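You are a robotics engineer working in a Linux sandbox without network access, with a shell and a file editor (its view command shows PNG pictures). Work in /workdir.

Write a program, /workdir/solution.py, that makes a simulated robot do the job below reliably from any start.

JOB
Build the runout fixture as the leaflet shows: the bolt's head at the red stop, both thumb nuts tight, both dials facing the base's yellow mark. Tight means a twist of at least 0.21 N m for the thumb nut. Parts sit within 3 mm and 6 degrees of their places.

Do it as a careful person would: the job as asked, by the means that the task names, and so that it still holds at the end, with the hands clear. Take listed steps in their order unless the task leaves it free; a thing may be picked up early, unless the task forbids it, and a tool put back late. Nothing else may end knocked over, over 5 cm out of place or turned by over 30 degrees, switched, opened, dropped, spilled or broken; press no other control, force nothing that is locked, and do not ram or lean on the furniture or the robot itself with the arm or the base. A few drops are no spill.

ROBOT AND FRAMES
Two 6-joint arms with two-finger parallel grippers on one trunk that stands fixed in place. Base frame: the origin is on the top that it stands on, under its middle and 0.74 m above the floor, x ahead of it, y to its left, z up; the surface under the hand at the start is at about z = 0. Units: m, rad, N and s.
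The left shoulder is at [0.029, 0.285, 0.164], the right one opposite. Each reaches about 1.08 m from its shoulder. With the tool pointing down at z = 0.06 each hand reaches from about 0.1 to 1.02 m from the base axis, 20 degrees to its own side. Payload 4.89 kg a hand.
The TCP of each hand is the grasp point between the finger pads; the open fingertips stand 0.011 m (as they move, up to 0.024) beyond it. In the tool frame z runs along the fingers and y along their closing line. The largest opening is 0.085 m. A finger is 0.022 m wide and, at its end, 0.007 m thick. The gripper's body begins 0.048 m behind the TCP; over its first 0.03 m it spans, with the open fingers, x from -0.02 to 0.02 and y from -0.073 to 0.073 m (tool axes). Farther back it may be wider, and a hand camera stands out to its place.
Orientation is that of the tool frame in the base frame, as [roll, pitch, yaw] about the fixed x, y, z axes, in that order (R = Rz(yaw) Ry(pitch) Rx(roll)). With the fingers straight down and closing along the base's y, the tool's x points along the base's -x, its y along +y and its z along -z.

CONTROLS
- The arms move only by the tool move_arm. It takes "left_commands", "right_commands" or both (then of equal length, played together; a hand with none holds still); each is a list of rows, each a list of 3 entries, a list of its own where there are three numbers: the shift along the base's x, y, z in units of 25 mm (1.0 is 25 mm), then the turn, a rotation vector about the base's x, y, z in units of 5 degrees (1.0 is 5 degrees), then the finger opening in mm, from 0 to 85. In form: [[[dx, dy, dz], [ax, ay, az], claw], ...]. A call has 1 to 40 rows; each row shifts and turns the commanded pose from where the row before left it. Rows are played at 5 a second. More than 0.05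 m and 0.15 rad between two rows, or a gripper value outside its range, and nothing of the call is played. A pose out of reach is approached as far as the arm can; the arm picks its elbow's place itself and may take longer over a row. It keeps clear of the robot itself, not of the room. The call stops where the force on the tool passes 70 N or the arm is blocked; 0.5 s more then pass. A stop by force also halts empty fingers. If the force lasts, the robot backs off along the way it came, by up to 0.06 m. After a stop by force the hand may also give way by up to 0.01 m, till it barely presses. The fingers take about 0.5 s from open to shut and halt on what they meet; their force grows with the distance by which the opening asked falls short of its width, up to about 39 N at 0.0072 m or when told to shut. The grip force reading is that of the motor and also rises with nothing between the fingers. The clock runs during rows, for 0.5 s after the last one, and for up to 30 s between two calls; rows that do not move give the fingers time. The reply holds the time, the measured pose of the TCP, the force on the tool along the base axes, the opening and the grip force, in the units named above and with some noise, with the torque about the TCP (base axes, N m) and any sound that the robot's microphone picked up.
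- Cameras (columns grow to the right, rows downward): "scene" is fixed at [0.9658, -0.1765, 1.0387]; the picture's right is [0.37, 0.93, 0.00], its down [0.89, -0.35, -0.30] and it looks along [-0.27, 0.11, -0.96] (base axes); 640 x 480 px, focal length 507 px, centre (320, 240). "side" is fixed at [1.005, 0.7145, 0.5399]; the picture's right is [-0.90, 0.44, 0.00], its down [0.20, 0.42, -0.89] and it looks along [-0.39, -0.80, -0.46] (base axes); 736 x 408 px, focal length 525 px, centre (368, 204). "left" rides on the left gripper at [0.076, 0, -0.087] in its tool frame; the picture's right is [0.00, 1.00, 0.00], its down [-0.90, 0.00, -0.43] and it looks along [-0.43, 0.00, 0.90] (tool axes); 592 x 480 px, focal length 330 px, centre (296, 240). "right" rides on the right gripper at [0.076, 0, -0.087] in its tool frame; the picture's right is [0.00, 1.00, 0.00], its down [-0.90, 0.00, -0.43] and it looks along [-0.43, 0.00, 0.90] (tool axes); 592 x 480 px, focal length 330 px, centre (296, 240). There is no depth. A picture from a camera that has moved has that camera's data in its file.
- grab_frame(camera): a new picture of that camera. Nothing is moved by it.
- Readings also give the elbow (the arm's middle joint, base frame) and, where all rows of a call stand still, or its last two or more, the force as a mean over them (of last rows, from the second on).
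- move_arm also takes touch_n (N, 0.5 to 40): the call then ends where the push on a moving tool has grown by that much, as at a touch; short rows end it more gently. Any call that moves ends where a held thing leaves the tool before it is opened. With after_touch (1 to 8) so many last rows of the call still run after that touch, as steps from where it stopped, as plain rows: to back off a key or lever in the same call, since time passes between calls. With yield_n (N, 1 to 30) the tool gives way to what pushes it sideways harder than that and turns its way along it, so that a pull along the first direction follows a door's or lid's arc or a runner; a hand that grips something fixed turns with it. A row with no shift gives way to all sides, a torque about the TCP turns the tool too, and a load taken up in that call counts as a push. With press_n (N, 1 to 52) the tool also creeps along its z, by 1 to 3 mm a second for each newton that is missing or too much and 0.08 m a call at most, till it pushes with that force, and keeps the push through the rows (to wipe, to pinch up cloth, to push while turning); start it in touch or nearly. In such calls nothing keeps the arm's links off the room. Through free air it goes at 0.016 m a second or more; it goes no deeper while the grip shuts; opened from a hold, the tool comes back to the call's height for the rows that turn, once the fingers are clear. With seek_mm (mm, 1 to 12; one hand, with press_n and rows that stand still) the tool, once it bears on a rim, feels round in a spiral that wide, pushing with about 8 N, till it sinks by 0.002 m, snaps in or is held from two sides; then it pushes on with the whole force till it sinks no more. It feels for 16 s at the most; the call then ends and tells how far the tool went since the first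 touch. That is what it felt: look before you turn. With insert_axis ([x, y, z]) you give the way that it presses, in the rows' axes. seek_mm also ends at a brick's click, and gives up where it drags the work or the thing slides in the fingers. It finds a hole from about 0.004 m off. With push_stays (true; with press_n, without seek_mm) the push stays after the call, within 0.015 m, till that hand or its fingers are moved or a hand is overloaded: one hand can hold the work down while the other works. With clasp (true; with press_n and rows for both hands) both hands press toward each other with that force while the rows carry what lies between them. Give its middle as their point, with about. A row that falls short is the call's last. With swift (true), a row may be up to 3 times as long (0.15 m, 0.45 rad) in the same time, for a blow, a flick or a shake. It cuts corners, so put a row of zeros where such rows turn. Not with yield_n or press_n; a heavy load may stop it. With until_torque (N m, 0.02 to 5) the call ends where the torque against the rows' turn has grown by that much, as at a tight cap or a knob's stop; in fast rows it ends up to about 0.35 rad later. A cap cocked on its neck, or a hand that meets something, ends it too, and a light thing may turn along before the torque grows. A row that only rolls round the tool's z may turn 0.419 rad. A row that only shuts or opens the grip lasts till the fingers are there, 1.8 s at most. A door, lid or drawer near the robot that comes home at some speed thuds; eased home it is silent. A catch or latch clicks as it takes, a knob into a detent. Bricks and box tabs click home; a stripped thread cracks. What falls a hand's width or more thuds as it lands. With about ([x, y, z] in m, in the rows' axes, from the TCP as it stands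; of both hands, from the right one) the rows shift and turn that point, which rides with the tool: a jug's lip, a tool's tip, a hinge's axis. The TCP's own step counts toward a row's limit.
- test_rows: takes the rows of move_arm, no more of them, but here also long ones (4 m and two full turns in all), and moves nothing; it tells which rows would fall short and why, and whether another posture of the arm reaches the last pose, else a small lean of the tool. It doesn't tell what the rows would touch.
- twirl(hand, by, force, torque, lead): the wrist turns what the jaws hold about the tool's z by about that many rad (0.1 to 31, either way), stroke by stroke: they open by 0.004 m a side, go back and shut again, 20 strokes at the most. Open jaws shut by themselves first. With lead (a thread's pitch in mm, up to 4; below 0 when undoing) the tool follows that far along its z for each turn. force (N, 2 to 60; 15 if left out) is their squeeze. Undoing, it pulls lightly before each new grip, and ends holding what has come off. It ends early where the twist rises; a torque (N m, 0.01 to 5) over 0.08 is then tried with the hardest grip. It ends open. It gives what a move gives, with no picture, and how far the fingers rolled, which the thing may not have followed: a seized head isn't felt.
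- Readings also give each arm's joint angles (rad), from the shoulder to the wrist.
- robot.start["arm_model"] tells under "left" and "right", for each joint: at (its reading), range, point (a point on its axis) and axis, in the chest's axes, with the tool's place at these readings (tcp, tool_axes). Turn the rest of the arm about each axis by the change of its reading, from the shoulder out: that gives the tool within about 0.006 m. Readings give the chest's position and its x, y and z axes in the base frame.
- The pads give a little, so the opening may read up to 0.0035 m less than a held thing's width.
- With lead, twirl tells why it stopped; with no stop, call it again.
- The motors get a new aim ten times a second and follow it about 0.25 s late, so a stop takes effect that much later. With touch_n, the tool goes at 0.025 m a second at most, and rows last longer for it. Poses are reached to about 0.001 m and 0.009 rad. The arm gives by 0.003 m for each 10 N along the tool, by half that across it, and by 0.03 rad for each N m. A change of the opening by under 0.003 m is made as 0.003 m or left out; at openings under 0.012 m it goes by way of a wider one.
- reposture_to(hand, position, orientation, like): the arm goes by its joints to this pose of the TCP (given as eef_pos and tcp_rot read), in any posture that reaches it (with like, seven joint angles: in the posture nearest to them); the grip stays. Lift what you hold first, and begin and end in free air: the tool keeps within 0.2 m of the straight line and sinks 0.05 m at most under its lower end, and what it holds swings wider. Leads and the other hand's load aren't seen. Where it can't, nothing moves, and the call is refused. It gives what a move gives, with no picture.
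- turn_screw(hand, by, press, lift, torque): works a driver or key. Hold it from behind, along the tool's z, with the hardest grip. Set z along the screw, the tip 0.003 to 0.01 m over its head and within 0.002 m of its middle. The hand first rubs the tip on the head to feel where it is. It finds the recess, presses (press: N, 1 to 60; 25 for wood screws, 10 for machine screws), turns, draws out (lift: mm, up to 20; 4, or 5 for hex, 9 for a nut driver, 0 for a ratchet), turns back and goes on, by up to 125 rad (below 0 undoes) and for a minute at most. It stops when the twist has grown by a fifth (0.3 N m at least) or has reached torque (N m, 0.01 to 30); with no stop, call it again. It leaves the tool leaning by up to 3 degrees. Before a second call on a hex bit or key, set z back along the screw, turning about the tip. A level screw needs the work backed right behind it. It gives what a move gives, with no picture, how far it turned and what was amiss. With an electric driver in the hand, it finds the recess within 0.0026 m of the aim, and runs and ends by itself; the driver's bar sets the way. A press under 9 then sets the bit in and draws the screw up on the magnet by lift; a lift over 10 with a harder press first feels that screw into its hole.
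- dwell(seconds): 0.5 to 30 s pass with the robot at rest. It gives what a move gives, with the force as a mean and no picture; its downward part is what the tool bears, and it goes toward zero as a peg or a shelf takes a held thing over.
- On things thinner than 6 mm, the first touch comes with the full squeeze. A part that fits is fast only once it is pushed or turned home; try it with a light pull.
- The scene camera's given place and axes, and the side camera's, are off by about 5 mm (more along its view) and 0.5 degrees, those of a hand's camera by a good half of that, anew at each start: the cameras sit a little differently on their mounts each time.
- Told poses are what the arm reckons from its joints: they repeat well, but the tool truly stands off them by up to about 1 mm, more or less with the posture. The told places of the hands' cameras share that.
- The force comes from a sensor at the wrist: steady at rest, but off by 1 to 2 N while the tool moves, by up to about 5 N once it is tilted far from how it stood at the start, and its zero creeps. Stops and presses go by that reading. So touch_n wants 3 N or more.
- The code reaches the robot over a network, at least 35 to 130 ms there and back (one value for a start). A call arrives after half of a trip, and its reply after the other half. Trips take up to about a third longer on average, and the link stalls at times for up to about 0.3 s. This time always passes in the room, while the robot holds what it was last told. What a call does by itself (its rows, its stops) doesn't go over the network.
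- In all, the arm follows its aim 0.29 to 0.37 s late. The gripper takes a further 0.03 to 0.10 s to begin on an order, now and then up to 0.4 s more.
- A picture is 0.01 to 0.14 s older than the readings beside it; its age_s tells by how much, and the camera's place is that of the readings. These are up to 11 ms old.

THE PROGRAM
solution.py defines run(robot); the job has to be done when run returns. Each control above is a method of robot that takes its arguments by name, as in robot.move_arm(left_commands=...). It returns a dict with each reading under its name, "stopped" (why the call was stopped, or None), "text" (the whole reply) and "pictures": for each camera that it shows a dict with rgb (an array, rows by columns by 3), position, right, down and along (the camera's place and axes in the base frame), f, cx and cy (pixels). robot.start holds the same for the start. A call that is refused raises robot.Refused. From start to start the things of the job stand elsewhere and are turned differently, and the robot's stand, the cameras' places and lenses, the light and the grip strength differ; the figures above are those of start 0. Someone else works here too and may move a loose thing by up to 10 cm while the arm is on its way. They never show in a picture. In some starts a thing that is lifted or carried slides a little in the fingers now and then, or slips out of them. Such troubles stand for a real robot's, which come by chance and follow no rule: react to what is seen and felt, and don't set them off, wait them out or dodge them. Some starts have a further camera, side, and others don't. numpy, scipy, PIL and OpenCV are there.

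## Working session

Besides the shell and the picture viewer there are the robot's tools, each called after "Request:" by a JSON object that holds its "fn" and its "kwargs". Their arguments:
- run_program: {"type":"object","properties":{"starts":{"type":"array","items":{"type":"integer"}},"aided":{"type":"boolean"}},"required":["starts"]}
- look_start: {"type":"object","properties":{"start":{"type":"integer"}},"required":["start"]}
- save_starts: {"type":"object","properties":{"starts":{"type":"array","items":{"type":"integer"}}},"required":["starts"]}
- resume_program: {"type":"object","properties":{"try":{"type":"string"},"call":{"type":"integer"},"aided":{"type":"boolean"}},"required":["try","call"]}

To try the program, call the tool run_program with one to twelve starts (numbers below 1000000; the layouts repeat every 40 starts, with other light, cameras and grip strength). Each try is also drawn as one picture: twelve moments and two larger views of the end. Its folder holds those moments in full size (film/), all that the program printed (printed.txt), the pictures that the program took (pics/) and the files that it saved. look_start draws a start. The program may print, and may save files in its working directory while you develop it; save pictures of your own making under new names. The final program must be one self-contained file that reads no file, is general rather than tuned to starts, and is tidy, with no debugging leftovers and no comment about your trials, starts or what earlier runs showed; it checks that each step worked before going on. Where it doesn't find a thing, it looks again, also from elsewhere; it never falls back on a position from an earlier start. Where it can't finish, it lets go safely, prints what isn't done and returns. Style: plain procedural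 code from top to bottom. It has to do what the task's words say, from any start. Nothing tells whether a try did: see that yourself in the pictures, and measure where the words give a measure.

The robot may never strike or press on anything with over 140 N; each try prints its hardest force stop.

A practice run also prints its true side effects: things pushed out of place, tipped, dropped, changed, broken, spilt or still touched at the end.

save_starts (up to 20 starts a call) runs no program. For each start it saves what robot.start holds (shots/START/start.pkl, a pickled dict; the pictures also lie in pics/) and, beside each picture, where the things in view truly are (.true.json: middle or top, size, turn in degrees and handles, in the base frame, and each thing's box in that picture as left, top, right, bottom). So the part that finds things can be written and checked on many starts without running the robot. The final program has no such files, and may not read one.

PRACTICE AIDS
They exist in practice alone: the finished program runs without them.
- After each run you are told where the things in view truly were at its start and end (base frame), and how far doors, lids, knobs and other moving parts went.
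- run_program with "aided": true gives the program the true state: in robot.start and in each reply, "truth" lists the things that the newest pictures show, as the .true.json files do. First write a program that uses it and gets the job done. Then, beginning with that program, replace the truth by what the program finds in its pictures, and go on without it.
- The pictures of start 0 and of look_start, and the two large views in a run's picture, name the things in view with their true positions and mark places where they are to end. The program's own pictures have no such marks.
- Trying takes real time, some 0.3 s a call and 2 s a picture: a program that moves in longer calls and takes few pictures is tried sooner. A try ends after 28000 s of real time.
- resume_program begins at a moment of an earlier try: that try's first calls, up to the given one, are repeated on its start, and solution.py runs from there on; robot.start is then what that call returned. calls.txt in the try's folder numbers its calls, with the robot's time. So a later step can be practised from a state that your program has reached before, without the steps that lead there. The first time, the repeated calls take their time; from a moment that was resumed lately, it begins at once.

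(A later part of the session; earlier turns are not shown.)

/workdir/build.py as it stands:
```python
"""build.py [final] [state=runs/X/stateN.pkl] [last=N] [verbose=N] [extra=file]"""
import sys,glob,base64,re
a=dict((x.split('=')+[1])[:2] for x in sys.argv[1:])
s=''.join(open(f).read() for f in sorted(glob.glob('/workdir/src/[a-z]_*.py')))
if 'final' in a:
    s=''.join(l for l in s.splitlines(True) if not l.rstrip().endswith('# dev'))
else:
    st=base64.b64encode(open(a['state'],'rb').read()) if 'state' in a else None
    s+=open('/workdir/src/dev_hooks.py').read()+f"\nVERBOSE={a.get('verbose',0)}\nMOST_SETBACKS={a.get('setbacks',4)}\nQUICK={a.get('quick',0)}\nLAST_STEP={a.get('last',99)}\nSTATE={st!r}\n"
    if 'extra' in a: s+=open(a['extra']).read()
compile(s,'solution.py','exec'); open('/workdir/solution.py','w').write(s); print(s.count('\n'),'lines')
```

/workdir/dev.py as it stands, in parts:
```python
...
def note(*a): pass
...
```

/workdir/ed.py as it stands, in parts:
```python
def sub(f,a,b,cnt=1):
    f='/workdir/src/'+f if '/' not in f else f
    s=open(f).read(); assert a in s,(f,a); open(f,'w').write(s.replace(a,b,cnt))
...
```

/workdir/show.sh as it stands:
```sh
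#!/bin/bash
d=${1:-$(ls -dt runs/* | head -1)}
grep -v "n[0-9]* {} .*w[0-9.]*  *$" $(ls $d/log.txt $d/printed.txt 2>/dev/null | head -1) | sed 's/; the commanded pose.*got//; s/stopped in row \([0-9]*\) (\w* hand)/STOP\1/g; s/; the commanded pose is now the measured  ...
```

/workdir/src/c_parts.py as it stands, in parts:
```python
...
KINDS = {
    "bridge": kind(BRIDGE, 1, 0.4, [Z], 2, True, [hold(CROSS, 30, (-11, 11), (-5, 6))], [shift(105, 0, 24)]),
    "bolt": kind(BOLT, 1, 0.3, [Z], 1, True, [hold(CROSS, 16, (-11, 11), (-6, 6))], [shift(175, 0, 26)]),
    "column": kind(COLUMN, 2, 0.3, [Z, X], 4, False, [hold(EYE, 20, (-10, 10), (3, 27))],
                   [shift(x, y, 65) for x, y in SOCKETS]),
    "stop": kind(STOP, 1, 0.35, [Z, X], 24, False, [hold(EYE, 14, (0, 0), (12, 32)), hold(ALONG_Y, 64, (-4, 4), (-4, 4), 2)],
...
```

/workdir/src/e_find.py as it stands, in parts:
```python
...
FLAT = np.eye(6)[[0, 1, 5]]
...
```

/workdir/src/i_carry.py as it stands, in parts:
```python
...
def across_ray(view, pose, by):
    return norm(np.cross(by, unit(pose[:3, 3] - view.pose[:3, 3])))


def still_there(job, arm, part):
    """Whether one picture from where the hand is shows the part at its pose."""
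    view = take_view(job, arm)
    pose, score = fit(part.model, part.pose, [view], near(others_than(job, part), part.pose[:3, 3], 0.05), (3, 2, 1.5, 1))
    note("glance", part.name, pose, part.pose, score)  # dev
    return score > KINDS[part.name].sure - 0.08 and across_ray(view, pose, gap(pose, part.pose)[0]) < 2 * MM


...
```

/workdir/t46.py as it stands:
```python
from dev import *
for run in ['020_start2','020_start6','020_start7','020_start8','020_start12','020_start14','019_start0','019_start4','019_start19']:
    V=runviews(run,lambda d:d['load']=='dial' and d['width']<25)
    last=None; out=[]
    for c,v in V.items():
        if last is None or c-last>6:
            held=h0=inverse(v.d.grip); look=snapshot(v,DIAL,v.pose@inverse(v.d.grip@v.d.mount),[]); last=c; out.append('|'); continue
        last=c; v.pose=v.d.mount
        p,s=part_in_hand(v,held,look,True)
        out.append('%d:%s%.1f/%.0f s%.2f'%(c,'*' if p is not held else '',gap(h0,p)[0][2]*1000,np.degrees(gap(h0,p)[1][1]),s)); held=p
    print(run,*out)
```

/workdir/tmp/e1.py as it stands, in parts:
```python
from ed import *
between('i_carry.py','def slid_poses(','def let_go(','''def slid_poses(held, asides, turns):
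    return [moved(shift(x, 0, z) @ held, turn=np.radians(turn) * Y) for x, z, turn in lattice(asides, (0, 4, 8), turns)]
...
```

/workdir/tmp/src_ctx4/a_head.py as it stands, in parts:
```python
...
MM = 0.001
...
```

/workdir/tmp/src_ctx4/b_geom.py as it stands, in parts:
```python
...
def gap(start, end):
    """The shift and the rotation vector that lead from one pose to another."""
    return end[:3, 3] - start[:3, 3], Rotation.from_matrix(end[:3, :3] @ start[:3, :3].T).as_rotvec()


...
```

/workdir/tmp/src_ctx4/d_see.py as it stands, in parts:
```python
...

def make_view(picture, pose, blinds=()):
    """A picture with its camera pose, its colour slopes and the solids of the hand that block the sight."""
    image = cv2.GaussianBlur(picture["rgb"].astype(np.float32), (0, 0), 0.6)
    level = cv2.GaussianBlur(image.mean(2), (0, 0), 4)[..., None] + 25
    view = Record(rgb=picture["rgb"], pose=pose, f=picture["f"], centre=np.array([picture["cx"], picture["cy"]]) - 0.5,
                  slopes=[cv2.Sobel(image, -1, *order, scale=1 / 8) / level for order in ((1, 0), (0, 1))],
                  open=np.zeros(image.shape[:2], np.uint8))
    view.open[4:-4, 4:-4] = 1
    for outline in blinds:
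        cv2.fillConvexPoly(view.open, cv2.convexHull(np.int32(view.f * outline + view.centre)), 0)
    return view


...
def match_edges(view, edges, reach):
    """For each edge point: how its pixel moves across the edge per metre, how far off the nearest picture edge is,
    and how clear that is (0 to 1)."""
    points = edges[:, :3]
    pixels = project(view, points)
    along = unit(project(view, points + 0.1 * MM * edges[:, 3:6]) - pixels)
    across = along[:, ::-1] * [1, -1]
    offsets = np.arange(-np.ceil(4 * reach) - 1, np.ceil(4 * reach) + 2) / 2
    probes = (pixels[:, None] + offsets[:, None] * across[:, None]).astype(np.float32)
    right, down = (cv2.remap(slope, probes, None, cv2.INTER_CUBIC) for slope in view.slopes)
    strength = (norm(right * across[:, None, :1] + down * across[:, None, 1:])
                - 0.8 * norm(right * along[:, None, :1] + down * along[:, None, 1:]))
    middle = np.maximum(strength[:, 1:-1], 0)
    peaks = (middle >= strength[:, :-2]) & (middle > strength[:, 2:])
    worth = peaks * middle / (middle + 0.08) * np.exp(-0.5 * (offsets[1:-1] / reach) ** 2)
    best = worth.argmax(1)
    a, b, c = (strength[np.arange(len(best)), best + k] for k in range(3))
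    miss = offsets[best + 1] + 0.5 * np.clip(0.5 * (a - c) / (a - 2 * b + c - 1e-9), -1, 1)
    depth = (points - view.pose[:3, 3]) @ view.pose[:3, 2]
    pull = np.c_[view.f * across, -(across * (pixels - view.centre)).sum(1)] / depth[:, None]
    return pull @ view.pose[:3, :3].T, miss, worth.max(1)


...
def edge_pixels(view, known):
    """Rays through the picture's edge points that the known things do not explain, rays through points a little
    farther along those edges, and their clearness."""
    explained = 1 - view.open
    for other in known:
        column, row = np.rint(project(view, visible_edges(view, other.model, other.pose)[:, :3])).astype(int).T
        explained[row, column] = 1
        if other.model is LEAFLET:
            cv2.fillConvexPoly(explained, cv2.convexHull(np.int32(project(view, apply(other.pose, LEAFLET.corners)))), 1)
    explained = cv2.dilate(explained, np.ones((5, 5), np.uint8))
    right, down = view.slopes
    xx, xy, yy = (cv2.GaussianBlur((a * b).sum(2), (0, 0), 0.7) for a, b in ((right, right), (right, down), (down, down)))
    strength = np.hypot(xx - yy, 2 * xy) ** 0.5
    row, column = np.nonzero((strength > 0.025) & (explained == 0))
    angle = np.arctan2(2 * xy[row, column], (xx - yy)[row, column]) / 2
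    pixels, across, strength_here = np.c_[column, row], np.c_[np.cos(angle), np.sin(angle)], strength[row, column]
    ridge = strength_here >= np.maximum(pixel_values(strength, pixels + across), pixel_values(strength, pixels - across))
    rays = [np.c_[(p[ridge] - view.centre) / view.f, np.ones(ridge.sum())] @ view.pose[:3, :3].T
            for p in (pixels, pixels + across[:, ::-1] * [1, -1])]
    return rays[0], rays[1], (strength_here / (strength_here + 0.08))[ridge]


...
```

```bash
cd /workdir; cat > tmp/e2.py <<'E'
from ed import *
sub('i_carry.py','''0.05), (3, 2, 1.5, 1))
    note("glance"''','''0.05), (3, 2, 1.5, 1), FLAT)
    note("glance"''')
sub('i_carry.py','return score > KINDS[part.name].sure - 0.08 and across_ray(view, pose, gap(pose, part.pose)[0]) < 2 * MM','return score > KINDS[part.name].sure - 0.05 and across_ray(view, pose, gap(pose, part.pose)[0]) < 2.2 * MM')
sub('d_see.py','''def make_view(''','''SLOPE = np.float32(1 / 4096)  # the unit in which colour slopes are stored


def make_view(''')
sub('d_see.py','slopes=[cv2.Sobel(image, -1, *order, scale=1 / 8) / level for order in ((1, 0), (0, 1))]','slopes=[np.int16(np.rint(cv2.Sobel(image, -1, *order) / (8 * SLOPE * level))) for order in ((1, 0), (0, 1))]')
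sub('d_see.py','right, down = (cv2.remap(slope, probes, None, cv2.INTER_CUBIC) for slope in view.slopes)','right, down = (cv2.remap(slope, probes, None, cv2.INTER_CUBIC) * SLOPE for slope in view.slopes)')
sub('d_see.py','    right, down = view.slopes\n','    right, down = (slope * SLOPE for slope in view.slopes)\n')
E
PYTHONPATH=. python tmp/e2.py; python t46.py | head -3; cat t34.py | head -30
```

```text
020_start2 | 647:*6.3/0 s0.36 649:6.3/0 s0.35 651:6.3/0 s0.35 653:6.3/0 s0.37 655:6.3/0 s0.37 | 715:0.0/0 s0.43 717:0.0/0 s0.41 | 743:*4.2/0 s0.34 745:4.2/0 s0.34 747:4.2/0 s0.36 749:4.2/0 s0.32 | | 841:0.0/0 s0.38 843:0.0/0 s0.40
020_start6 | 526:0.0/0 s0.45 | 545:0.0/0 s0.36
020_start7 | 592:0.0/0 s0.42 594:0.0/0 s0.40 | 619:0.0/0 s0.35 621:0.0/0 s0.32 623:0.0/0 s0.37
from dev import *
for n in map(int,sys.argv[1:]) if sys.argv[1:] else SETS:
    V,B=dataset(n); t=time.time(); V=[v for v in V if v.tag!='low']
    job=Record(things=[thing('holder',m,p,'fixed') for m,p in HOLDERS],doubted=[])
    job.things.append(thing('leaflet',LEAFLET,find_leaflet(V),'fixed'))
    identify(job,V)
    T=tools.truth(n%40); b=np.array([x['centre'] for x in T if 'bolt' in x['name']][0])-[.175,0,.026]
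    out=[]
    for th in sorted([t for t in job.things if t.state=='loose'],key=lambda t:list(KINDS).index(t.name)):
        c=th.model.corners; mid=apply(th.pose,(c.min(0)+c.max(0))/2)
        tr=[(norm(np.array(x['centre'])-b-mid),x['tilt']) for x in T if th.name in x['name']]
        d,tl=min(tr) if tr else (1,0); s=fit_part(th.name,th.pose,V,[t for t in job.things if t is not th])[1]
        if th.name=='dial' or .02>d>.002 or s<KINDS[th.name].sure+.08: out.append(f"{th.name} {s:.2f} t{np.degrees(np.arccos(np.clip(th.pose[2,2],-1,1))):.0f}"+(f"/{tl} {d*1000:.1f}" if d<.02 else ' ?'))
    print(n,round(time.time()-t),'missing',[k for k in KINDS if missing(job,k)],' | '.join(out),flush=True)
```

```bash
cd /workdir; python build.py quick=1 setbacks=8
```

```text
1882 lines
```

Request:
{"fn": "run_program", "kwargs": {"starts": [1,3,5,9,10,11,21,24], "aided": true}}

```text
start 1: the program ran to its end; ended at 1107 s after 662 calls; force stops 0; side effects: none; picture: runs/023_start1/film.png
truly, at the start (base frame, m): dowel pin middle [0.434, -0.289, 0.017], turned 122.0 degrees; dowel pin middle [0.67, 0.201, 0.006], turned -93.0 degrees; dowel pin middle [0.493, -0.117, 0.027], turned -85.0 degrees; dowel pin middle [0.442, -0.122, 0.027], turned 63.0 degrees; riser block middle [0.622, -0.036, 0.016], turned 90.0 degrees; vee block middle [0.645, -0.291, 0.014], turned 147.0 degrees; riser block middle [0.472, -0.179, 0.016], turned 23.0 degrees; vee block middle [0.478, -0.306, 0.014], turned -165.0 degrees; end stop middle [0.39, -0.162, 0.042], turned 90.0 degrees; long test bolt middle [0.6, 0.1, 0.026], turned 180.0 degrees; gauge bridge middle [0.53, 0.1, 0.024], turned 90.0 degrees; square column middle [0.595, 0.297, 0.065],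 turned 90.0 degrees; thick washer middle [0.595, 0.365, 0.02], turned 90.0 degrees; square column middle [0.525, 0.297, 0.065], turned 90.0 degrees; thick washer middle [0.525, 0.365, 0.02], turned 90.0 degrees; dial gauge middle [0.643, 0.528, 0.01], turned 130.0 degrees
truly, at the end (base frame, m): dowel pin middle [0.405, 0.162, 0.035], turned 128.0 degrees; dowel pin middle [0.445, 0.162, 0.035], turned -6.0 degrees; dowel pin middle [0.445, 0.038, 0.035], turned -81.0 degrees; dowel pin middle [0.405, 0.038, 0.035], turned 66.0 degrees; riser block middle [0.425, 0.038, 0.036], turned 90.0 degrees; vee block middle [0.424, 0.162, 0.056], turned 90.0 degrees; riser block middle [0.425, 0.162, 0.036], turned 91.0 degrees; vee block middle [0.425, 0.038, 0.056], turned -90.0 degrees; end stop middle [0.425, -0.001, 0.05], turned 84.0 degrees; long test bolt middle [0.424, 0.091, 0.067], turned -180.0 degrees; gauge bridge middle [0.425, 0.1, 0.106], turned 90.0 degrees; square column middle [0.425, 0.23, 0.073], turned 88.0 degrees; thick washer middle [0.426, 0.231, 0.114], turned 89.0 degrees; square column middle [0.425, -0.03, 0.073], turned 178.0 degrees; thick washer middle [0.425, -0.03, 0.114], turned 66.0 degrees; dial gauge middle [0.426, 0.067, 0.127], turned 90.0 degrees
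The fixture is built.
END call 662 t1107 cpu206 setbacks 0 mem 624 cores 2

start 3: the program ran to its end; ended at 1187 s after 713 calls; force stops 0; side effects: none; picture: runs/023_start3/film.png
truly, at the start (base frame, m): dowel pin middle [0.416, -0.182, 0.027], turned 103.0 degrees; dowel pin middle [0.63, -0.041, 0.027], turned -80.0 degrees; dowel pin middle [0.446, -0.085, 0.027], turned -161.0 degrees; dowel pin middle [0.421, -0.154, 0.027], turned -87.0 degrees; riser block middle [0.509, -0.328, 0.006], turned -109.0 degrees; vee block middle [0.563, -0.25, 0.024], turned 14.0 degrees; riser block middle [0.485, -0.162, 0.016], turned 90.0 degrees; vee block middle [0.322, -0.18, 0.02], turned -124.0 degrees; end stop middle [0.39, -0.162, 0.042], turned 90.0 degrees; long test bolt middle [0.6, 0.1, 0.026], turned 180.0 degrees; gauge bridge middle [0.53, 0.1, 0.024], turned 90.0 degrees; square column middle [0.595, 0.297, 0.065], turned 90.0 degrees; thick washer middle [0.595, 0.365, 0.02], turned 90.0 degrees; square column middle [0.525, 0.297, 0.065], turned 90.0 degrees; thick washer middle [0.525, 0.365, 0.02], turned 90.0 degrees; dial gauge middle [0.354, 0.405, 0.02], turned 14.0 degrees
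truly, at the end (base frame, m): dowel pin middle [0.445, 0.162, 0.035], turned 108.0 degrees; dowel pin middle [0.405, 0.162, 0.035], turned -78.0 degrees; dowel pin middle [0.405, 0.038, 0.035], turned -156.0 degrees; dowel pin middle [0.445, 0.038, 0.035], turned -88.0 degrees; riser block middle [0.425, 0.162, 0.036], turned -90.0 degrees; vee block middle [0.425, 0.162, 0.056], turned 90.0 degrees; riser block middle [0.425, 0.038, 0.036], turned 90.0 degrees; vee block middle [0.425, 0.038, 0.056], turned -90.0 degrees; end stop middle [0.425, 0.0, 0.05], turned 91.0 degrees; long test bolt middle [0.425, 0.092, 0.067], turned 180.0 degrees; gauge bridge middle [0.425, 0.1, 0.106], turned 90.0 degrees; square column middle [0.425, 0.23, 0.073], turned 88.0 degrees; thick washer middle [0.426, 0.23, 0.114], turned 86.0 degrees; square column middle [0.425, -0.03, 0.073], turned -1.0 degrees; thick washer middle [0.425, -0.029, 0.114], turned 91.0 degrees; dial gauge middle [0.426, 0.067, 0.127], turned 89.0 degrees
The fixture is built.
END call 713 t1187 cpu159 setbacks 3 mem 605 cores 2

start 5: the program ran to its end; ended at 1105 s after 638 calls; force stops 0; side effects: none; picture: runs/023_start5/film.png
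truly, at the start (base frame, m): dowel pin middle [0.334, -0.161, 0.017], turned -149.0 degrees; dowel pin middle [0.33, -0.226, 0.017], turned 5.0 degrees; dowel pin middle [0.48, -0.095, 0.027], turned 90.0 degrees; dowel pin middle [0.484, -0.121, 0.027], turned -16.0 degrees; riser block middle [0.552, -0.324, 0.006], turned 113.0 degrees; vee block middle [0.659, -0.237, 0.02], turned 162.0 degrees; riser block middle [0.485, -0.162, 0.016], turned 90.0 degrees; vee block middle [0.418, -0.272, 0.022], turned -17.0 degrees; end stop middle [0.39, -0.162, 0.042], turned 90.0 degrees; long test bolt middle [0.6, 0.1, 0.026], turned 180.0 degrees; gauge bridge middle [0.53, 0.1, 0.024], turned 90.0 degrees; square column middle [0.595, 0.297, 0.065], turned 90.0 degrees; thick washer middle [0.595, 0.365, 0.02], turned 90.0 degrees; square column middle [0.525, 0.297, 0.065], turned 90.0 degrees; thick washer middle [0.525, 0.365, 0.02], turned 90.0 degrees; dial gauge middle [0.614, 0.233, 0.02], turned -80.0 degrees
truly, at the end (base frame, m): dowel pin middle [0.445, 0.162, 0.035], turned -156.0 degrees; dowel pin middle [0.405, 0.162, 0.035], turned -3.0 degrees; dowel pin middle [0.405, 0.038, 0.035], turned 90.0 degrees; dowel pin middle [0.445, 0.038, 0.035], turned -13.0 degrees; riser block middle [0.425, 0.163, 0.036], turned 90.0 degrees; vee block middle [0.425, 0.163, 0.056], turned 90.0 degrees; riser block middle [0.425, 0.038, 0.036], turned 91.0 degrees; vee block middle [0.425, 0.038, 0.056], turned -90.0 degrees; end stop middle [0.425, 0.0, 0.05], turned 96.0 degrees; long test bolt middle [0.425, 0.092, 0.067], turned -180.0 degrees; gauge bridge middle [0.425, 0.1, 0.106], turned 90.0 degrees; square column middle [0.425, 0.23, 0.073],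 turned 88.0 degrees; thick washer middle [0.425, 0.23, 0.114], turned 93.0 degrees; square column middle [0.425, -0.03, 0.073], turned 178.0 degrees; thick washer middle [0.425, -0.03, 0.114], turned 109.0 degrees; dial gauge middle [0.426, 0.067, 0.127], turned 90.0 degrees
The fixture is built.
END call 638 t1104 cpu201 setbacks 0 mem 606 cores 2

start 9: the program ran to its end; ended at 770 s after 479 calls; force stops 0; side effects: none; picture: runs/023_start9/film.png
truly, at the start (base frame, m): dowel pin middle [0.662, -0.148, 0.017], turned 17.0 degrees; dowel pin middle [0.304, -0.21, 0.017], turned 164.0 degrees; dowel pin middle [0.503, -0.065, 0.027], turned 158.0 degrees; dowel pin middle [0.42, -0.095, 0.027], turned 90.0 degrees; riser block middle [0.49, -0.313, 0.006], turned -129.0 degrees; vee block middle [0.639, -0.04, 0.024], turned -58.0 degrees; riser block middle [0.47, -0.166, 0.016], turned 31.0 degrees; vee block middle [0.575, -0.197, 0.024], turned -159.0 degrees; end stop middle [0.39, -0.162, 0.042], turned 90.0 degrees; long test bolt middle [0.6, 0.1, 0.026], turned -180.0 degrees; gauge bridge middle [0.53, 0.1, 0.024], turned 90.0 degrees; square column middle [0.595, 0.297, 0.065], turned 90.0 degrees; thick washer middle [0.595, 0.365, 0.02], turned 90.0 degrees; square column middle [0.525, 0.297, 0.065], turned 90.0 degrees; thick washer middle [0.526, 0.365, 0.02], turned 100.0 degrees; dial gauge middle [0.481, 0.38, 0.02], turned 130.0 degrees
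truly, at the end (base frame, m): dowel pin middle [0.445, 0.162, 0.035], turned 23.0 degrees; dowel pin middle [0.405, 0.163, 0.035], turned 152.0 degrees; dowel pin middle [0.445, 0.039, 0.035], turned 159.0 degrees; dowel pin middle [0.405, 0.038, 0.035], turned 90.0 degrees; riser block middle [0.465, -0.117, 0.016], turned -113.0 degrees; vee block middle [0.639, -0.04, 0.024], turned -58.0 degrees; riser block middle [0.425, 0.039, 0.036], turned 90.0 degrees; vee block middle [0.575, -0.197, 0.024], turned -159.0 degrees; end stop middle [0.39, -0.162, 0.042], turned 90.0 degrees; long test bolt middle [0.6, 0.1, 0.026], turned -180.0 degrees; gauge bridge middle [0.53, 0.1, 0.024], turned 90.0 degrees; square column middle [0.595, 0.297, 0.065], turned 90.0 degrees; thick washer middle [0.595, 0.365, 0.02], turned 90.0 degrees; square column middle [0.525, 0.297, 0.065], turned 90.0 degrees; thick washer middle [0.526, 0.365, 0.02], turned 100.0 degrees; dial gauge middle [0.41, 0.326, 0.065], turned 148.0 degrees
Stopped: dev: too many setbacks.
Not fitted: riser, vee, vee, stop, bolt, column, column, bridge, washer, washer, nut, nut, dial, dial.
END call 479 t770 cpu156 setbacks 9 mem 575 cores 2

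start 10: the program ran to its end; ended at 981 s after 571 calls; force stops 0; side effects: none; picture: runs/023_start10/film.png
truly, at the start (base frame, m): dowel pin middle [0.367, -0.306, 0.027], turned -31.0 degrees; dowel pin middle [0.559, -0.493, 0.017], turned -41.0 degrees; dowel pin middle [0.5, -0.278, 0.027], turned 63.0 degrees; dowel pin middle [0.425, -0.373, 0.027], turned 121.0 degrees; riser block middle [0.218, -0.387, 0.006], turned 158.0 degrees; vee block middle [0.476, -0.525, 0.014], turned -86.0 degrees; riser block middle [0.485, -0.362, 0.016], turned 90.0 degrees; vee block middle [0.631, -0.339, 0.024], turned 161.0 degrees; end stop middle [0.39, -0.362, 0.042], turned 90.0 degrees; long test bolt middle [0.601, -0.1, 0.026], turned -180.0 degrees; gauge bridge middle [0.53, -0.1, 0.024], turned 90.0 degrees; square column middle [0.595, 0.097, 0.065], turned 90.0 degrees; thick washer middle [0.595, 0.165, 0.02], turned 90.0 degrees; square column middle [0.525, 0.097, 0.065], turned 90.0 degrees; thick washer middle [0.525, 0.165, 0.02], turned 90.0 degrees; dial gauge middle [0.617, 0.261, 0.02], turned -83.0 degrees
truly, at the end (base frame, m): dowel pin middle [0.405, -0.162, 0.035], turned -36.0 degrees; dowel pin middle [0.445, -0.038, 0.035], turned -42.0 degrees; dowel pin middle [0.445, -0.161, 0.035], turned 67.0 degrees; dowel pin middle [0.405, -0.038, 0.035], turned 122.0 degrees; riser block middle [0.425, -0.038, 0.036], turned -90.0 degrees; vee block middle [0.425, -0.038, 0.056], turned -90.0 degrees; riser block middle [0.425, -0.161, 0.036], turned 90.0 degrees; vee block middle [0.425, -0.161, 0.056], turned 90.0 degrees; end stop middle [0.425, -0.2, 0.05], turned 96.0 degrees; long test bolt middle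 [0.425, -0.107, 0.067], turned -180.0 degrees; gauge bridge middle [0.53, -0.1, 0.024], turned 90.0 degrees; square column middle [0.425, -0.23, 0.073], turned -180.0 degrees; thick washer middle [0.595, 0.165, 0.02], turned 90.0 degrees; square column middle [0.525, 0.097, 0.065], turned 90.0 degrees; thick washer middle [0.525, 0.165, 0.02], turned 90.0 degrees; dial gauge middle [0.41, 0.125, 0.065], turned -90.0 degrees
Stopped: dev: too many setbacks.
While clearing up: the right arm did not get there (it fell short).
While clearing up: the right arm did not get there (it fell short).
While clearing up: the right arm did not get there (it fell short).
While clearing up: the right arm did not get there (it fell short).
While clearing up: the right arm did not get there (it fell short).
While clearing up: the right arm did not get there (it fell short).
Not fitted: column, bridge, washer, washer, nut, nut, dial, dial.
END call 571 t980 cpu313 setbacks 9 mem 588 cores 2

start 11: the program ran to its end; ended at 988 s after 589 calls; force stops 0; side effects: none; picture: runs/023_start11/film.png
truly, at the start (base frame, m): dowel pin middle [0.561, -0.302, 0.017], turned -86.0 degrees; dowel pin middle [0.486, -0.199, 0.027], turned 161.0 degrees; dowel pin middle [0.501, -0.082, 0.027], turned -65.0 degrees; dowel pin middle [0.42, -0.095, 0.027], turned 90.0 degrees; riser block middle [0.554, -0.161, 0.016], turned -40.0 degrees; vee block middle [0.656, 0.108, 0.019], turned -175.0 degrees; riser block middle [0.449, -0.149, 0.016], turned -66.0 degrees; vee block middle [0.438, -0.286, 0.02], turned -40.0 degrees; end stop middle [0.39, -0.162, 0.042], turned 90.0 degrees; long test bolt middle [0.6, 0.1, 0.026], turned 180.0 degrees; gauge bridge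 middle [0.53, 0.1, 0.024], turned 90.0 degrees; square column middle [0.595, 0.297, 0.065], turned 90.0 degrees; thick washer middle [0.595, 0.365, 0.02], turned 90.0 degrees; square column middle [0.525, 0.297, 0.065], turned 90.0 degrees; thick washer middle [0.525, 0.365, 0.02], turned 90.0 degrees; dial gauge middle [0.642, 0.389, 0.019], turned -93.0 degrees
truly, at the end (base frame, m): dowel pin middle [0.445, 0.162, 0.035], turned -84.0 degrees; dowel pin middle [0.405, 0.162, 0.035], turned 163.0 degrees; dowel pin middle [0.445, 0.039, 0.035], turned -61.0 degrees; dowel pin middle [0.405, 0.038, 0.035], turned 91.0 degrees; riser block middle [0.425, 0.162, 0.036], turned -90.0 degrees; vee block middle [0.425, 0.162, 0.056], turned -90.0 degrees; riser block middle [0.425, 0.039, 0.036], turned -90.0 degrees; vee block middle [0.425, 0.039, 0.056], turned -90.0 degrees; end stop middle [0.425, 0.0, 0.05], turned 155.0 degrees; long test bolt middle [0.425, 0.092, 0.067], turned 180.0 degrees; gauge bridge middle [0.425, 0.099, 0.106], turned 90.0 degrees; square column middle [0.425, 0.23, 0.073], turned 89.0 degrees; thick washer middle [0.425, 0.229, 0.114], turned 77.0 degrees; square column middle [0.425, -0.03, 0.073], turned 0.0 degrees; thick washer middle [0.426, -0.03, 0.114], turned 75.0 degrees; dial gauge middle [0.425, 0.132, 0.127], turned 90.0 degrees
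The fixture is built.
END call 589 t988 cpu133 setbacks 0 mem 575 cores 2

start 21: the program ran to its end; ended at 3197 s after 1788 calls; force stops 0; side effects: none; picture: runs/023_start21/film.png
truly, at the start (base frame, m): dowel pin middle [0.678, -0.44, 0.017], turned 22.0 degrees; dowel pin middle [0.607, -0.438, 0.027], turned -66.0 degrees; dowel pin middle [0.459, -0.282, 0.027], turned 147.0 degrees; dowel pin middle [0.427, -0.344, 0.027], turned -108.0 degrees; riser block middle [0.572, -0.378, 0.016], turned -74.0 degrees; vee block middle [0.529, -0.492, 0.014], turned -123.0 degrees; riser block middle [0.485, -0.362, 0.016], turned 90.0 degrees; vee block middle [0.66, -0.343, 0.014], turned -8.0 degrees; end stop middle [0.39, -0.362, 0.042], turned 90.0 degrees; long test bolt middle [0.601, -0.1, 0.026], turned -180.0 degrees; gauge bridge middle [0.53, -0.1, 0.024], turned 90.0 degrees; square column middle [0.595, 0.097, 0.065], turned 90.0 degrees; thick washer middle [0.595, 0.165, 0.02], turned 90.0 degrees; square column middle [0.525, 0.097, 0.065], turned 90.0 degrees; thick washer middle [0.525, 0.165, 0.02], turned 90.0 degrees; dial gauge middle [0.356, 0.18, 0.02], turned -128.0 degrees
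truly, at the end (base frame, m): dowel pin middle [0.445, -0.038, 0.035], turned 18.0 degrees; dowel pin middle [0.405, -0.038, 0.035], turned -64.0 degrees; dowel pin middle [0.405, -0.162, 0.035], turned 144.0 degrees; dowel pin middle [0.445, -0.162, 0.035], turned -105.0 degrees; riser block middle [0.425, -0.038, 0.036], turned -90.0 degrees; vee block middle [0.426, -0.037, 0.056], turned -90.0 degrees; riser block middle [0.425, -0.162, 0.036], turned 90.0 degrees; vee block middle [0.425, -0.162, 0.056], turned -90.0 degrees; end stop middle [0.425, -0.2, 0.05], turned 91.0 degrees; long test bolt middle [0.425, -0.108, 0.067], turned 180.0 degrees; gauge bridge middle [0.425, -0.1, 0.106], turned 90.0 degrees; square column middle [0.425, 0.03, 0.073], turned -2.0 degrees; thick washer middle [0.425, 0.03, 0.114], turned 88.0 degrees; square column middle [0.425, -0.23, 0.073], turned 0.0 degrees; thick washer middle [0.424, -0.23, 0.114], turned 88.0 degrees; dial gauge middle [0.425, -0.133, 0.127], turned 90.0 degrees
The fixture is built.
END call 1788 t3197 cpu547 setbacks 8 mem 576 cores 2

start 24: the program ran to its end; ended at 1121 s after 667 calls; force stops 0; side effects: none; picture: runs/023_start24/film.png
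truly, at the start (base frame, m): dowel pin middle [0.327, -0.134, 0.017], turned -71.0 degrees; dowel pin middle [0.626, -0.213, 0.027], turned -102.0 degrees; dowel pin middle [0.48, -0.095, 0.027], turned 90.0 degrees; dowel pin middle [0.396, -0.115, 0.027], turned 123.0 degrees; riser block middle [0.436, -0.293, 0.006], turned -90.0 degrees; vee block middle [0.327, -0.225, 0.02], turned 133.0 degrees; riser block middle [0.445, -0.158, 0.016], turned 89.0 degrees; vee block middle [0.579, -0.3, 0.014], turned 62.0 degrees; end stop middle [0.39, -0.162, 0.042], turned 90.0 degrees; long test bolt middle [0.6, 0.1, 0.026], turned 180.0 degrees; gauge bridge middle [0.52, 0.082, 0.024], turned -90.0 degrees; square column middle [0.595, 0.297, 0.065], turned 90.0 degrees; thick washer middle [0.595, 0.365, 0.02], turned 90.0 degrees; square column middle [0.525, 0.297, 0.065], turned 90.0 degrees; thick washer middle [0.525, 0.365, 0.02], turned 90.0 degrees; dial gauge middle [0.361, 0.297, 0.02], turned 168.0 degrees
truly, at the end (base frame, m): dowel pin middle [0.405, 0.162, 0.035], turned -72.0 degrees; dowel pin middle [0.445, 0.162, 0.035], turned -97.0 degrees; dowel pin middle [0.445, 0.038, 0.035], turned 81.0 degrees; dowel pin middle [0.405, 0.038, 0.035], turned 120.0 degrees; riser block middle [0.425, 0.162, 0.036], turned -90.0 degrees; vee block middle [0.425, 0.038, 0.056], turned 90.0 degrees; riser block middle [0.425, 0.039, 0.036], turned 90.0 degrees; vee block middle [0.425, 0.162, 0.056], turned 90.0 degrees; end stop middle [0.425, 0.0, 0.05], turned 82.0 degrees; long test bolt middle [0.425, 0.092, 0.067], turned 180.0 degrees; gauge bridge middle [0.425, 0.099, 0.106], turned -90.0 degrees; square column middle [0.425, 0.23, 0.073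], turned 88.0 degrees; thick washer middle [0.425, 0.229, 0.114], turned 90.0 degrees; square column middle [0.425, -0.03, 0.073], turned -2.0 degrees; thick washer middle [0.425, -0.03, 0.114], turned 85.0 degrees; dial gauge middle [0.426, 0.132, 0.127], turned 90.0 degrees
The fixture is built.
END call 667 t1120 cpu168 setbacks 1 mem 574 cores 2
```

```bash
cd /workdir; for s in 1 3 5 9 10 11 21 24; do echo == $s; grep -E "Trying|located leaflet|Stopped|While" runs/023_start$s/log.txt | cut -c1-170 | head -30; done
```

```text
== 1
  #6 t10 located leaflet at[-95.  -21.7   0. ] d[-95.  -21.7   0. ] r[0.  0.  2.8] s0.43
  #85 t149 located leaflet at[-93.6 -99.    0. ] d[1.4 0.7 0. ] r[ 0.   0.  -0.3] s0.49
  #659 t1100 located leaflet at[-92.8 -26.    0. ] d[ 0.8 -3.7  0. ] r[ 0.   0.  -0.3] s0.45
== 3
  #6 t9 located leaflet at[-81.1  -3.5   0. ] d[-81.1  -3.5   0. ] r[0. 0. 0.] s0.40
  #107 t189 located leaflet at[-80.1 -99.9   0. ] d[1.  1.1 0. ] r[0.  0.  0.1] s0.52
Trying again: the column has turned in the fingers.
Trying again: the column is not where it was.
Trying again: the left arm did not get there (it fell short).
  #710 t1182 located leaflet at[-80.3  -8.    0. ] d[-0.2 -2.7  0. ] r[0. 0. 0.] s0.55
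== 5
  #6 t9 located leaflet at[-102.9    7.7    0. ] d[-102.9    7.7    0. ] r[0.  0.  7.3] s0.37
  #166 t327 located leaflet at[-102.3  -98.9    0. ] d[0.7 1.5 0. ] r[ 0.   0.  -0.4] s0.42
  #635 t1099 located leaflet at[-102.3    9.3    0. ] d[-0.  -0.6  0. ] r[0.  0.  0.3] s0.37
== 9
  #6 t10 located leaflet at[-96.4  30.2   0. ] d[-96.4  30.2   0. ] r[ 0.   0.  -1.7] s0.48
  #124 t220 located leaflet at[-97.5 -95.9   0. ] d[-1.1  2.2  0. ] r[ 0.  0. -0.] s0.46
Trying again: the riser slipped out of the fingers.
Trying again: the riser leaves no room for the fingers.
Trying again: the riser leaves no room for the fingers.
Trying again: the riser leaves no room for the fingers.
Trying again: the riser leaves no room for the fingers.
Trying again: the riser leaves no room for the fingers.
Trying again: the riser leaves no room for the fingers.
Trying again: the riser leaves no room for the fingers.
Trying again: the riser leaves no room for the fingers.
Stopped: dev: too many setbacks.
  #476 t765 located leaflet at[-95.4  29.5   0. ] d[ 2.1 -1.8  0. ] r[0.  0.  0.2] s0.44
== 10
  #6 t11 located leaflet at[-77.   -3.8   0. ] d[-77.   -3.8   0. ] r[ 0.   0.  -0.2] s0.42
  #205 t342 located leaflet at[-81.4  97.4   0. ] d[-4.3 -0.6  0. ] r[0.  0.  0.3] s0.56
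Trying again: the right arm did not get there (it fell short).
Trying again: the right arm did not get there (it fell short).
Trying again: the right arm did not get there (it fell short).
Trying again: the dial is not where it was.
Trying again: the right arm did not get there (it fell short).
Trying again: the right arm did not get there (it fell short).
Trying again: the right arm did not get there (it fell short).
Trying again: the right arm did not get there (it fell short).
Trying again: the right arm did not get there (it fell short).
Stopped: dev: too many setbacks.
While clearing up: the right arm did not get there (it fell short).
While clearing up: the right arm did not get there (it fell short).
While clearing up: the right arm did not get there (it fell short).
While clearing up: the right arm did not get there (it fell short).
While clearing up: the right arm did not get there (it fell short).
While clearing up: the right arm did not get there (it fell short).
== 11
  #6 t8 located leaflet at[-85.1  13.5   0. ] d[-85.1  13.5   0. ] r[0.  0.  0.9] s0.48
  #85 t148 located leaflet at[-86.6 -98.8   0. ] d[-1.5  0.3  0. ] r[0. 0. 0.] s0.53
  #586 t983 located leaflet at[-86.6  11.8   0. ] d[-0.  -0.6  0. ] r[0.  0.  0.7] s0.43
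== 21
  #6 t11 located leaflet at[-84.4 -13.7   0. ] d[-84.4 -13.7   0. ] r[ 0.   0.  -1.7] s0.46
Trying again: the dial has been moved.
  #195 t339 located leaflet at[-84.5 100.3   0. ] d[-0.   0.5  0. ] r[0. 0. 1.] s0.51
Trying again: the vee has turned in the fingers.
Trying again: the vee slipped out of the fingers.
Trying again: the column slipped out of the fingers.
Trying again: the dial slipped out of the fingers.
Trying again: the dial slipped out of the fingers.
Trying again: the dial has turned in the fingers.
Trying again: the dial is not where it was.
  #1785 t3191 located leaflet at[-85.9 -12.6   0. ] d[-1.5  2.5  0. ] r[0.  0.  0.1] s0.50
== 24
  #6 t9 located leaflet at[-95.3   9.8   0. ] d[-95.3   9.8   0. ] r[0.  0.  3.2] s0.47
  #143 t253 located leaflet at[-93.2 -99.    0. ] d[2.1 1.9 0. ] r[0.  0.  0.5] s0.56
Trying again: the dowel lies askew in the fingers.
  #664 t1115 located leaflet at[-92.5   7.6   0. ] d[ 0.7 -2.7  0. ] r[ 0.   0.  -0.2] s0.43
```

```bash
cd /workdir; ./show.sh runs/023_start10 330 | awk '/located leaflet at\[-81/{f=1} f' | tail -62 | head -48
```

```text
CHECKPOINT call 482 done 11 t770 cpu234 missing ['column', 'dial']
 #532 t866 found column at[ 243. -116.3 72.7] d[0. 0. 0.] r[0. 0. 0.] s0.39 up[-0.8 0.4 -0.3]
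 #532 t866 found dial at[-218.5 -444.1 53.8] d[0. 0. 0.] r[0. 0. 0.] s0.33 up[-0.7 0.3 0.7]
CHECKPOINT call 532 done 11 t866 cpu291 missing []
 #538 t914 r n21 {} at[-192.5 -375.9 296.8] err[ -0.3 0.8 163.1] F[-0.7 0.3 0.3] T[ -2. -10. 1.] g0.0 w85.2 right hand out of reach, approached as far as the arm can: row 17 (row 17: the arm would meet the robot's body; short by 0.036 m and 0.0 rad) 
Trying again: the right arm did not get there (it fell short).
 (at #538 t914)
 #543 t927 r n22 {} at[-178.1 -356.2 283.4] err[ -0.2 0.1 149.7] F[-1.4 -1.1 -0.7] T[ 17. -19. 1.] g0.1 w85.2 right hand out of reach, approached as far as the arm can: row 18 (row 18: the arm would meet the robot's body; short by 0.017 m and 0.0 rad) 
Trying again: the right arm did not get there (it fell short).
 (at #543 t927)
 #548 t941 r n24 {} at[-163.3 -335.5 261.1] err[ 0.3 0.2 127.4] F[-1.7 -0.2 -0.1] T[ 4. -25. 0.] g0.1 w85.2 right hand out of reach, approached as far as the arm can: row 21 (row 21: the arm would meet the robot's body; short by 0.04 m and 0.0 rad) 
Trying again: the right arm did not get there (it fell short).
 (at #548 t941)
 #554 t955 located dial at[-217.8 -443.9 56.7] d[0.7 0.2 2.9] r[-118.3 -73.9 -106.2] s0.15
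Trying again: the dial is not where it was.
 (at #554 t955)
 #560 t969 r n19 {} at[-201.6 -348.8 327.6] err[ 0.2 -1. 157.5] F[-1.5 0.2 -0.1] T[ -1. -20. 1.] g0.0 w85.2 right hand out of reach, approached as far as the arm can: row 14 (row 14: the arm would meet the robot's body; short by 0.007 m and 0.0 rad) 
Trying again: the right arm did not get there (it fell short).
 (at #560 t969)
 #561 t970 r n23 {} at[-199.9 -344.8 326.7] err[-209.7 -263.7 113.1] F[-1.6 -0.3 0.2] T[ 7. -22. 1.] g0.1 w85.2 right hand out of reach, approached as far as the arm can: row 1 (row 1: the arm would meet the robot's body; short by 0.012 m and 0.087 rad) 
Trying again: the right arm did not get there (it fell short).
 (at #561 t970)
 #562 t972 r n7 {} at[-199. -345.2 325.6] err[-114.7 -8.4 142. ] F[-1.6 -0.2 -0.2] T[ 3. -22. 2.] g0.1 w85.2 right hand out of reach, approached as far as the arm can: row 1 (row 1: the arm would meet the robot's body; short by 0.029 m and 0.122 rad) 
Trying again: the right arm did not get there (it fell short).
 (at #562 t972)
 #563 t973 r n14 {} at[-199. -345.2 325.6] err[-377.1 -168. 164.3] F[-1.4 -0.3 -0.3] T[ 7. -20. 2.] g0.2 w85.2 right hand out of reach, approached as far as the arm can: row 1 (row 1: the arm would meet the robot's body; short by 0.034 m and 0.035 rad) 
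Trying again: the right arm did not get there (it fell short).
 (at #563 t973)
 #564 t974 r n14 {} at[-199. -345.2 325.6] err[-354.2 -177.9 164.3] F[-1.8 -0.4 -0.3] T[ 8. -24. 1.] g0.0 w85.2 right hand out of reach, approached as far as the arm can: row 1 (row 1: the arm would meet the robot's body; short by 0.033 m and 0.035 rad) 
Trying again: the right arm did not get there (it fell short).
 (at #564 t974)
Stopped: dev: too many setbacks.
 #565 t975 r n9 {} at[-199. -345.2 325.6] err[ -73.7 -134.6 -294.9] F[-1.5 -0.3 -0.6] T[ 6. -21. 1.] g0.1 w85.2 right hand out of reach, approached as far as the arm can: row 1 (row 1: the arm would meet the robot's body; short by 0.037 m and 0.105 rad) 
While clearing up: the right arm did not get there (it fell short).
 #566 t976 r n9 {} at[-199. -345.2 325.6] err[ -73.7 -134.6 -294.9] F[-1.7 -0.5 -0.7] T[ 10. -24. 2.] g0.0 w85.2 right hand out of reach, approached as far as the arm can: row 1 (row 1: the arm would meet the robot's body; short by 0.037 m and 0.105 rad) 
While clearing up: the right arm did not get there (it fell short).
 #567 t977 r n9 {} at[-199. -345.2 325.6] err[ -73.7 -134.6 -294.9] F[-1.6 0. -0.6] T[ 2. -21. 2.] g0.1 w85.2 right hand out of reach, approached as far as the arm can: row 1 (row 1: the arm would meet the robot's body; short by 0.037 m and 0.105 rad) 
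While clearing up: the right arm did not get there (it fell short).
 #568 t978 r n9 {} at[-199. -345.2 325.6] err[ -73.7 -134.6 -294.9] F[-1. -0.5 -0.4] T[ 8. -14. 2.] g0.1 w85.2 right hand out of reach, approached as far as the arm can: row 1 (row 1: the arm would meet the robot's body; short by 0.037 m and 0.105 rad) 
While clearing up: the right arm did not get there (it fell short).
 #569 t979 r n9 {} at[-199. -345.2 325.6] err[ -73.7 -134.6 -294.9] F[-1.3 -0.1 -0.5] T[ 4. -18. 2.] g0.0 w85.2 right hand out of reach, approached as far as the arm can: row 1 (row 1: the arm would meet the robot's body; short by 0.037 m and 0.105 rad) 
While clearing up: the right arm did not get there (it fell short).
 #570 t980 r n9 {} at[-199. -345.2 325.6] err[ -73.7 -134.6 -294.9] F[-0.9 -0.3 -0.3] T[ 7. -12. 1.] g0.0 w85.2 right hand out of reach, approached as far as the arm can: row 1 (row 1: the arm would meet the robot's body; short by 0.037 m and 0.105 rad) 
While clearing up: the right arm did not get there (it fell short).
TRUE dowel pin [-20. -62.8 35.5] 1 -36
TRUE dowel pin [20.1 61.2 35.5] 0 -42
TRUE dowel pin [ 20. -61.8 35.5] 2 67
TRUE dowel pin [-19.9 61.2 35.5] 0 122
```

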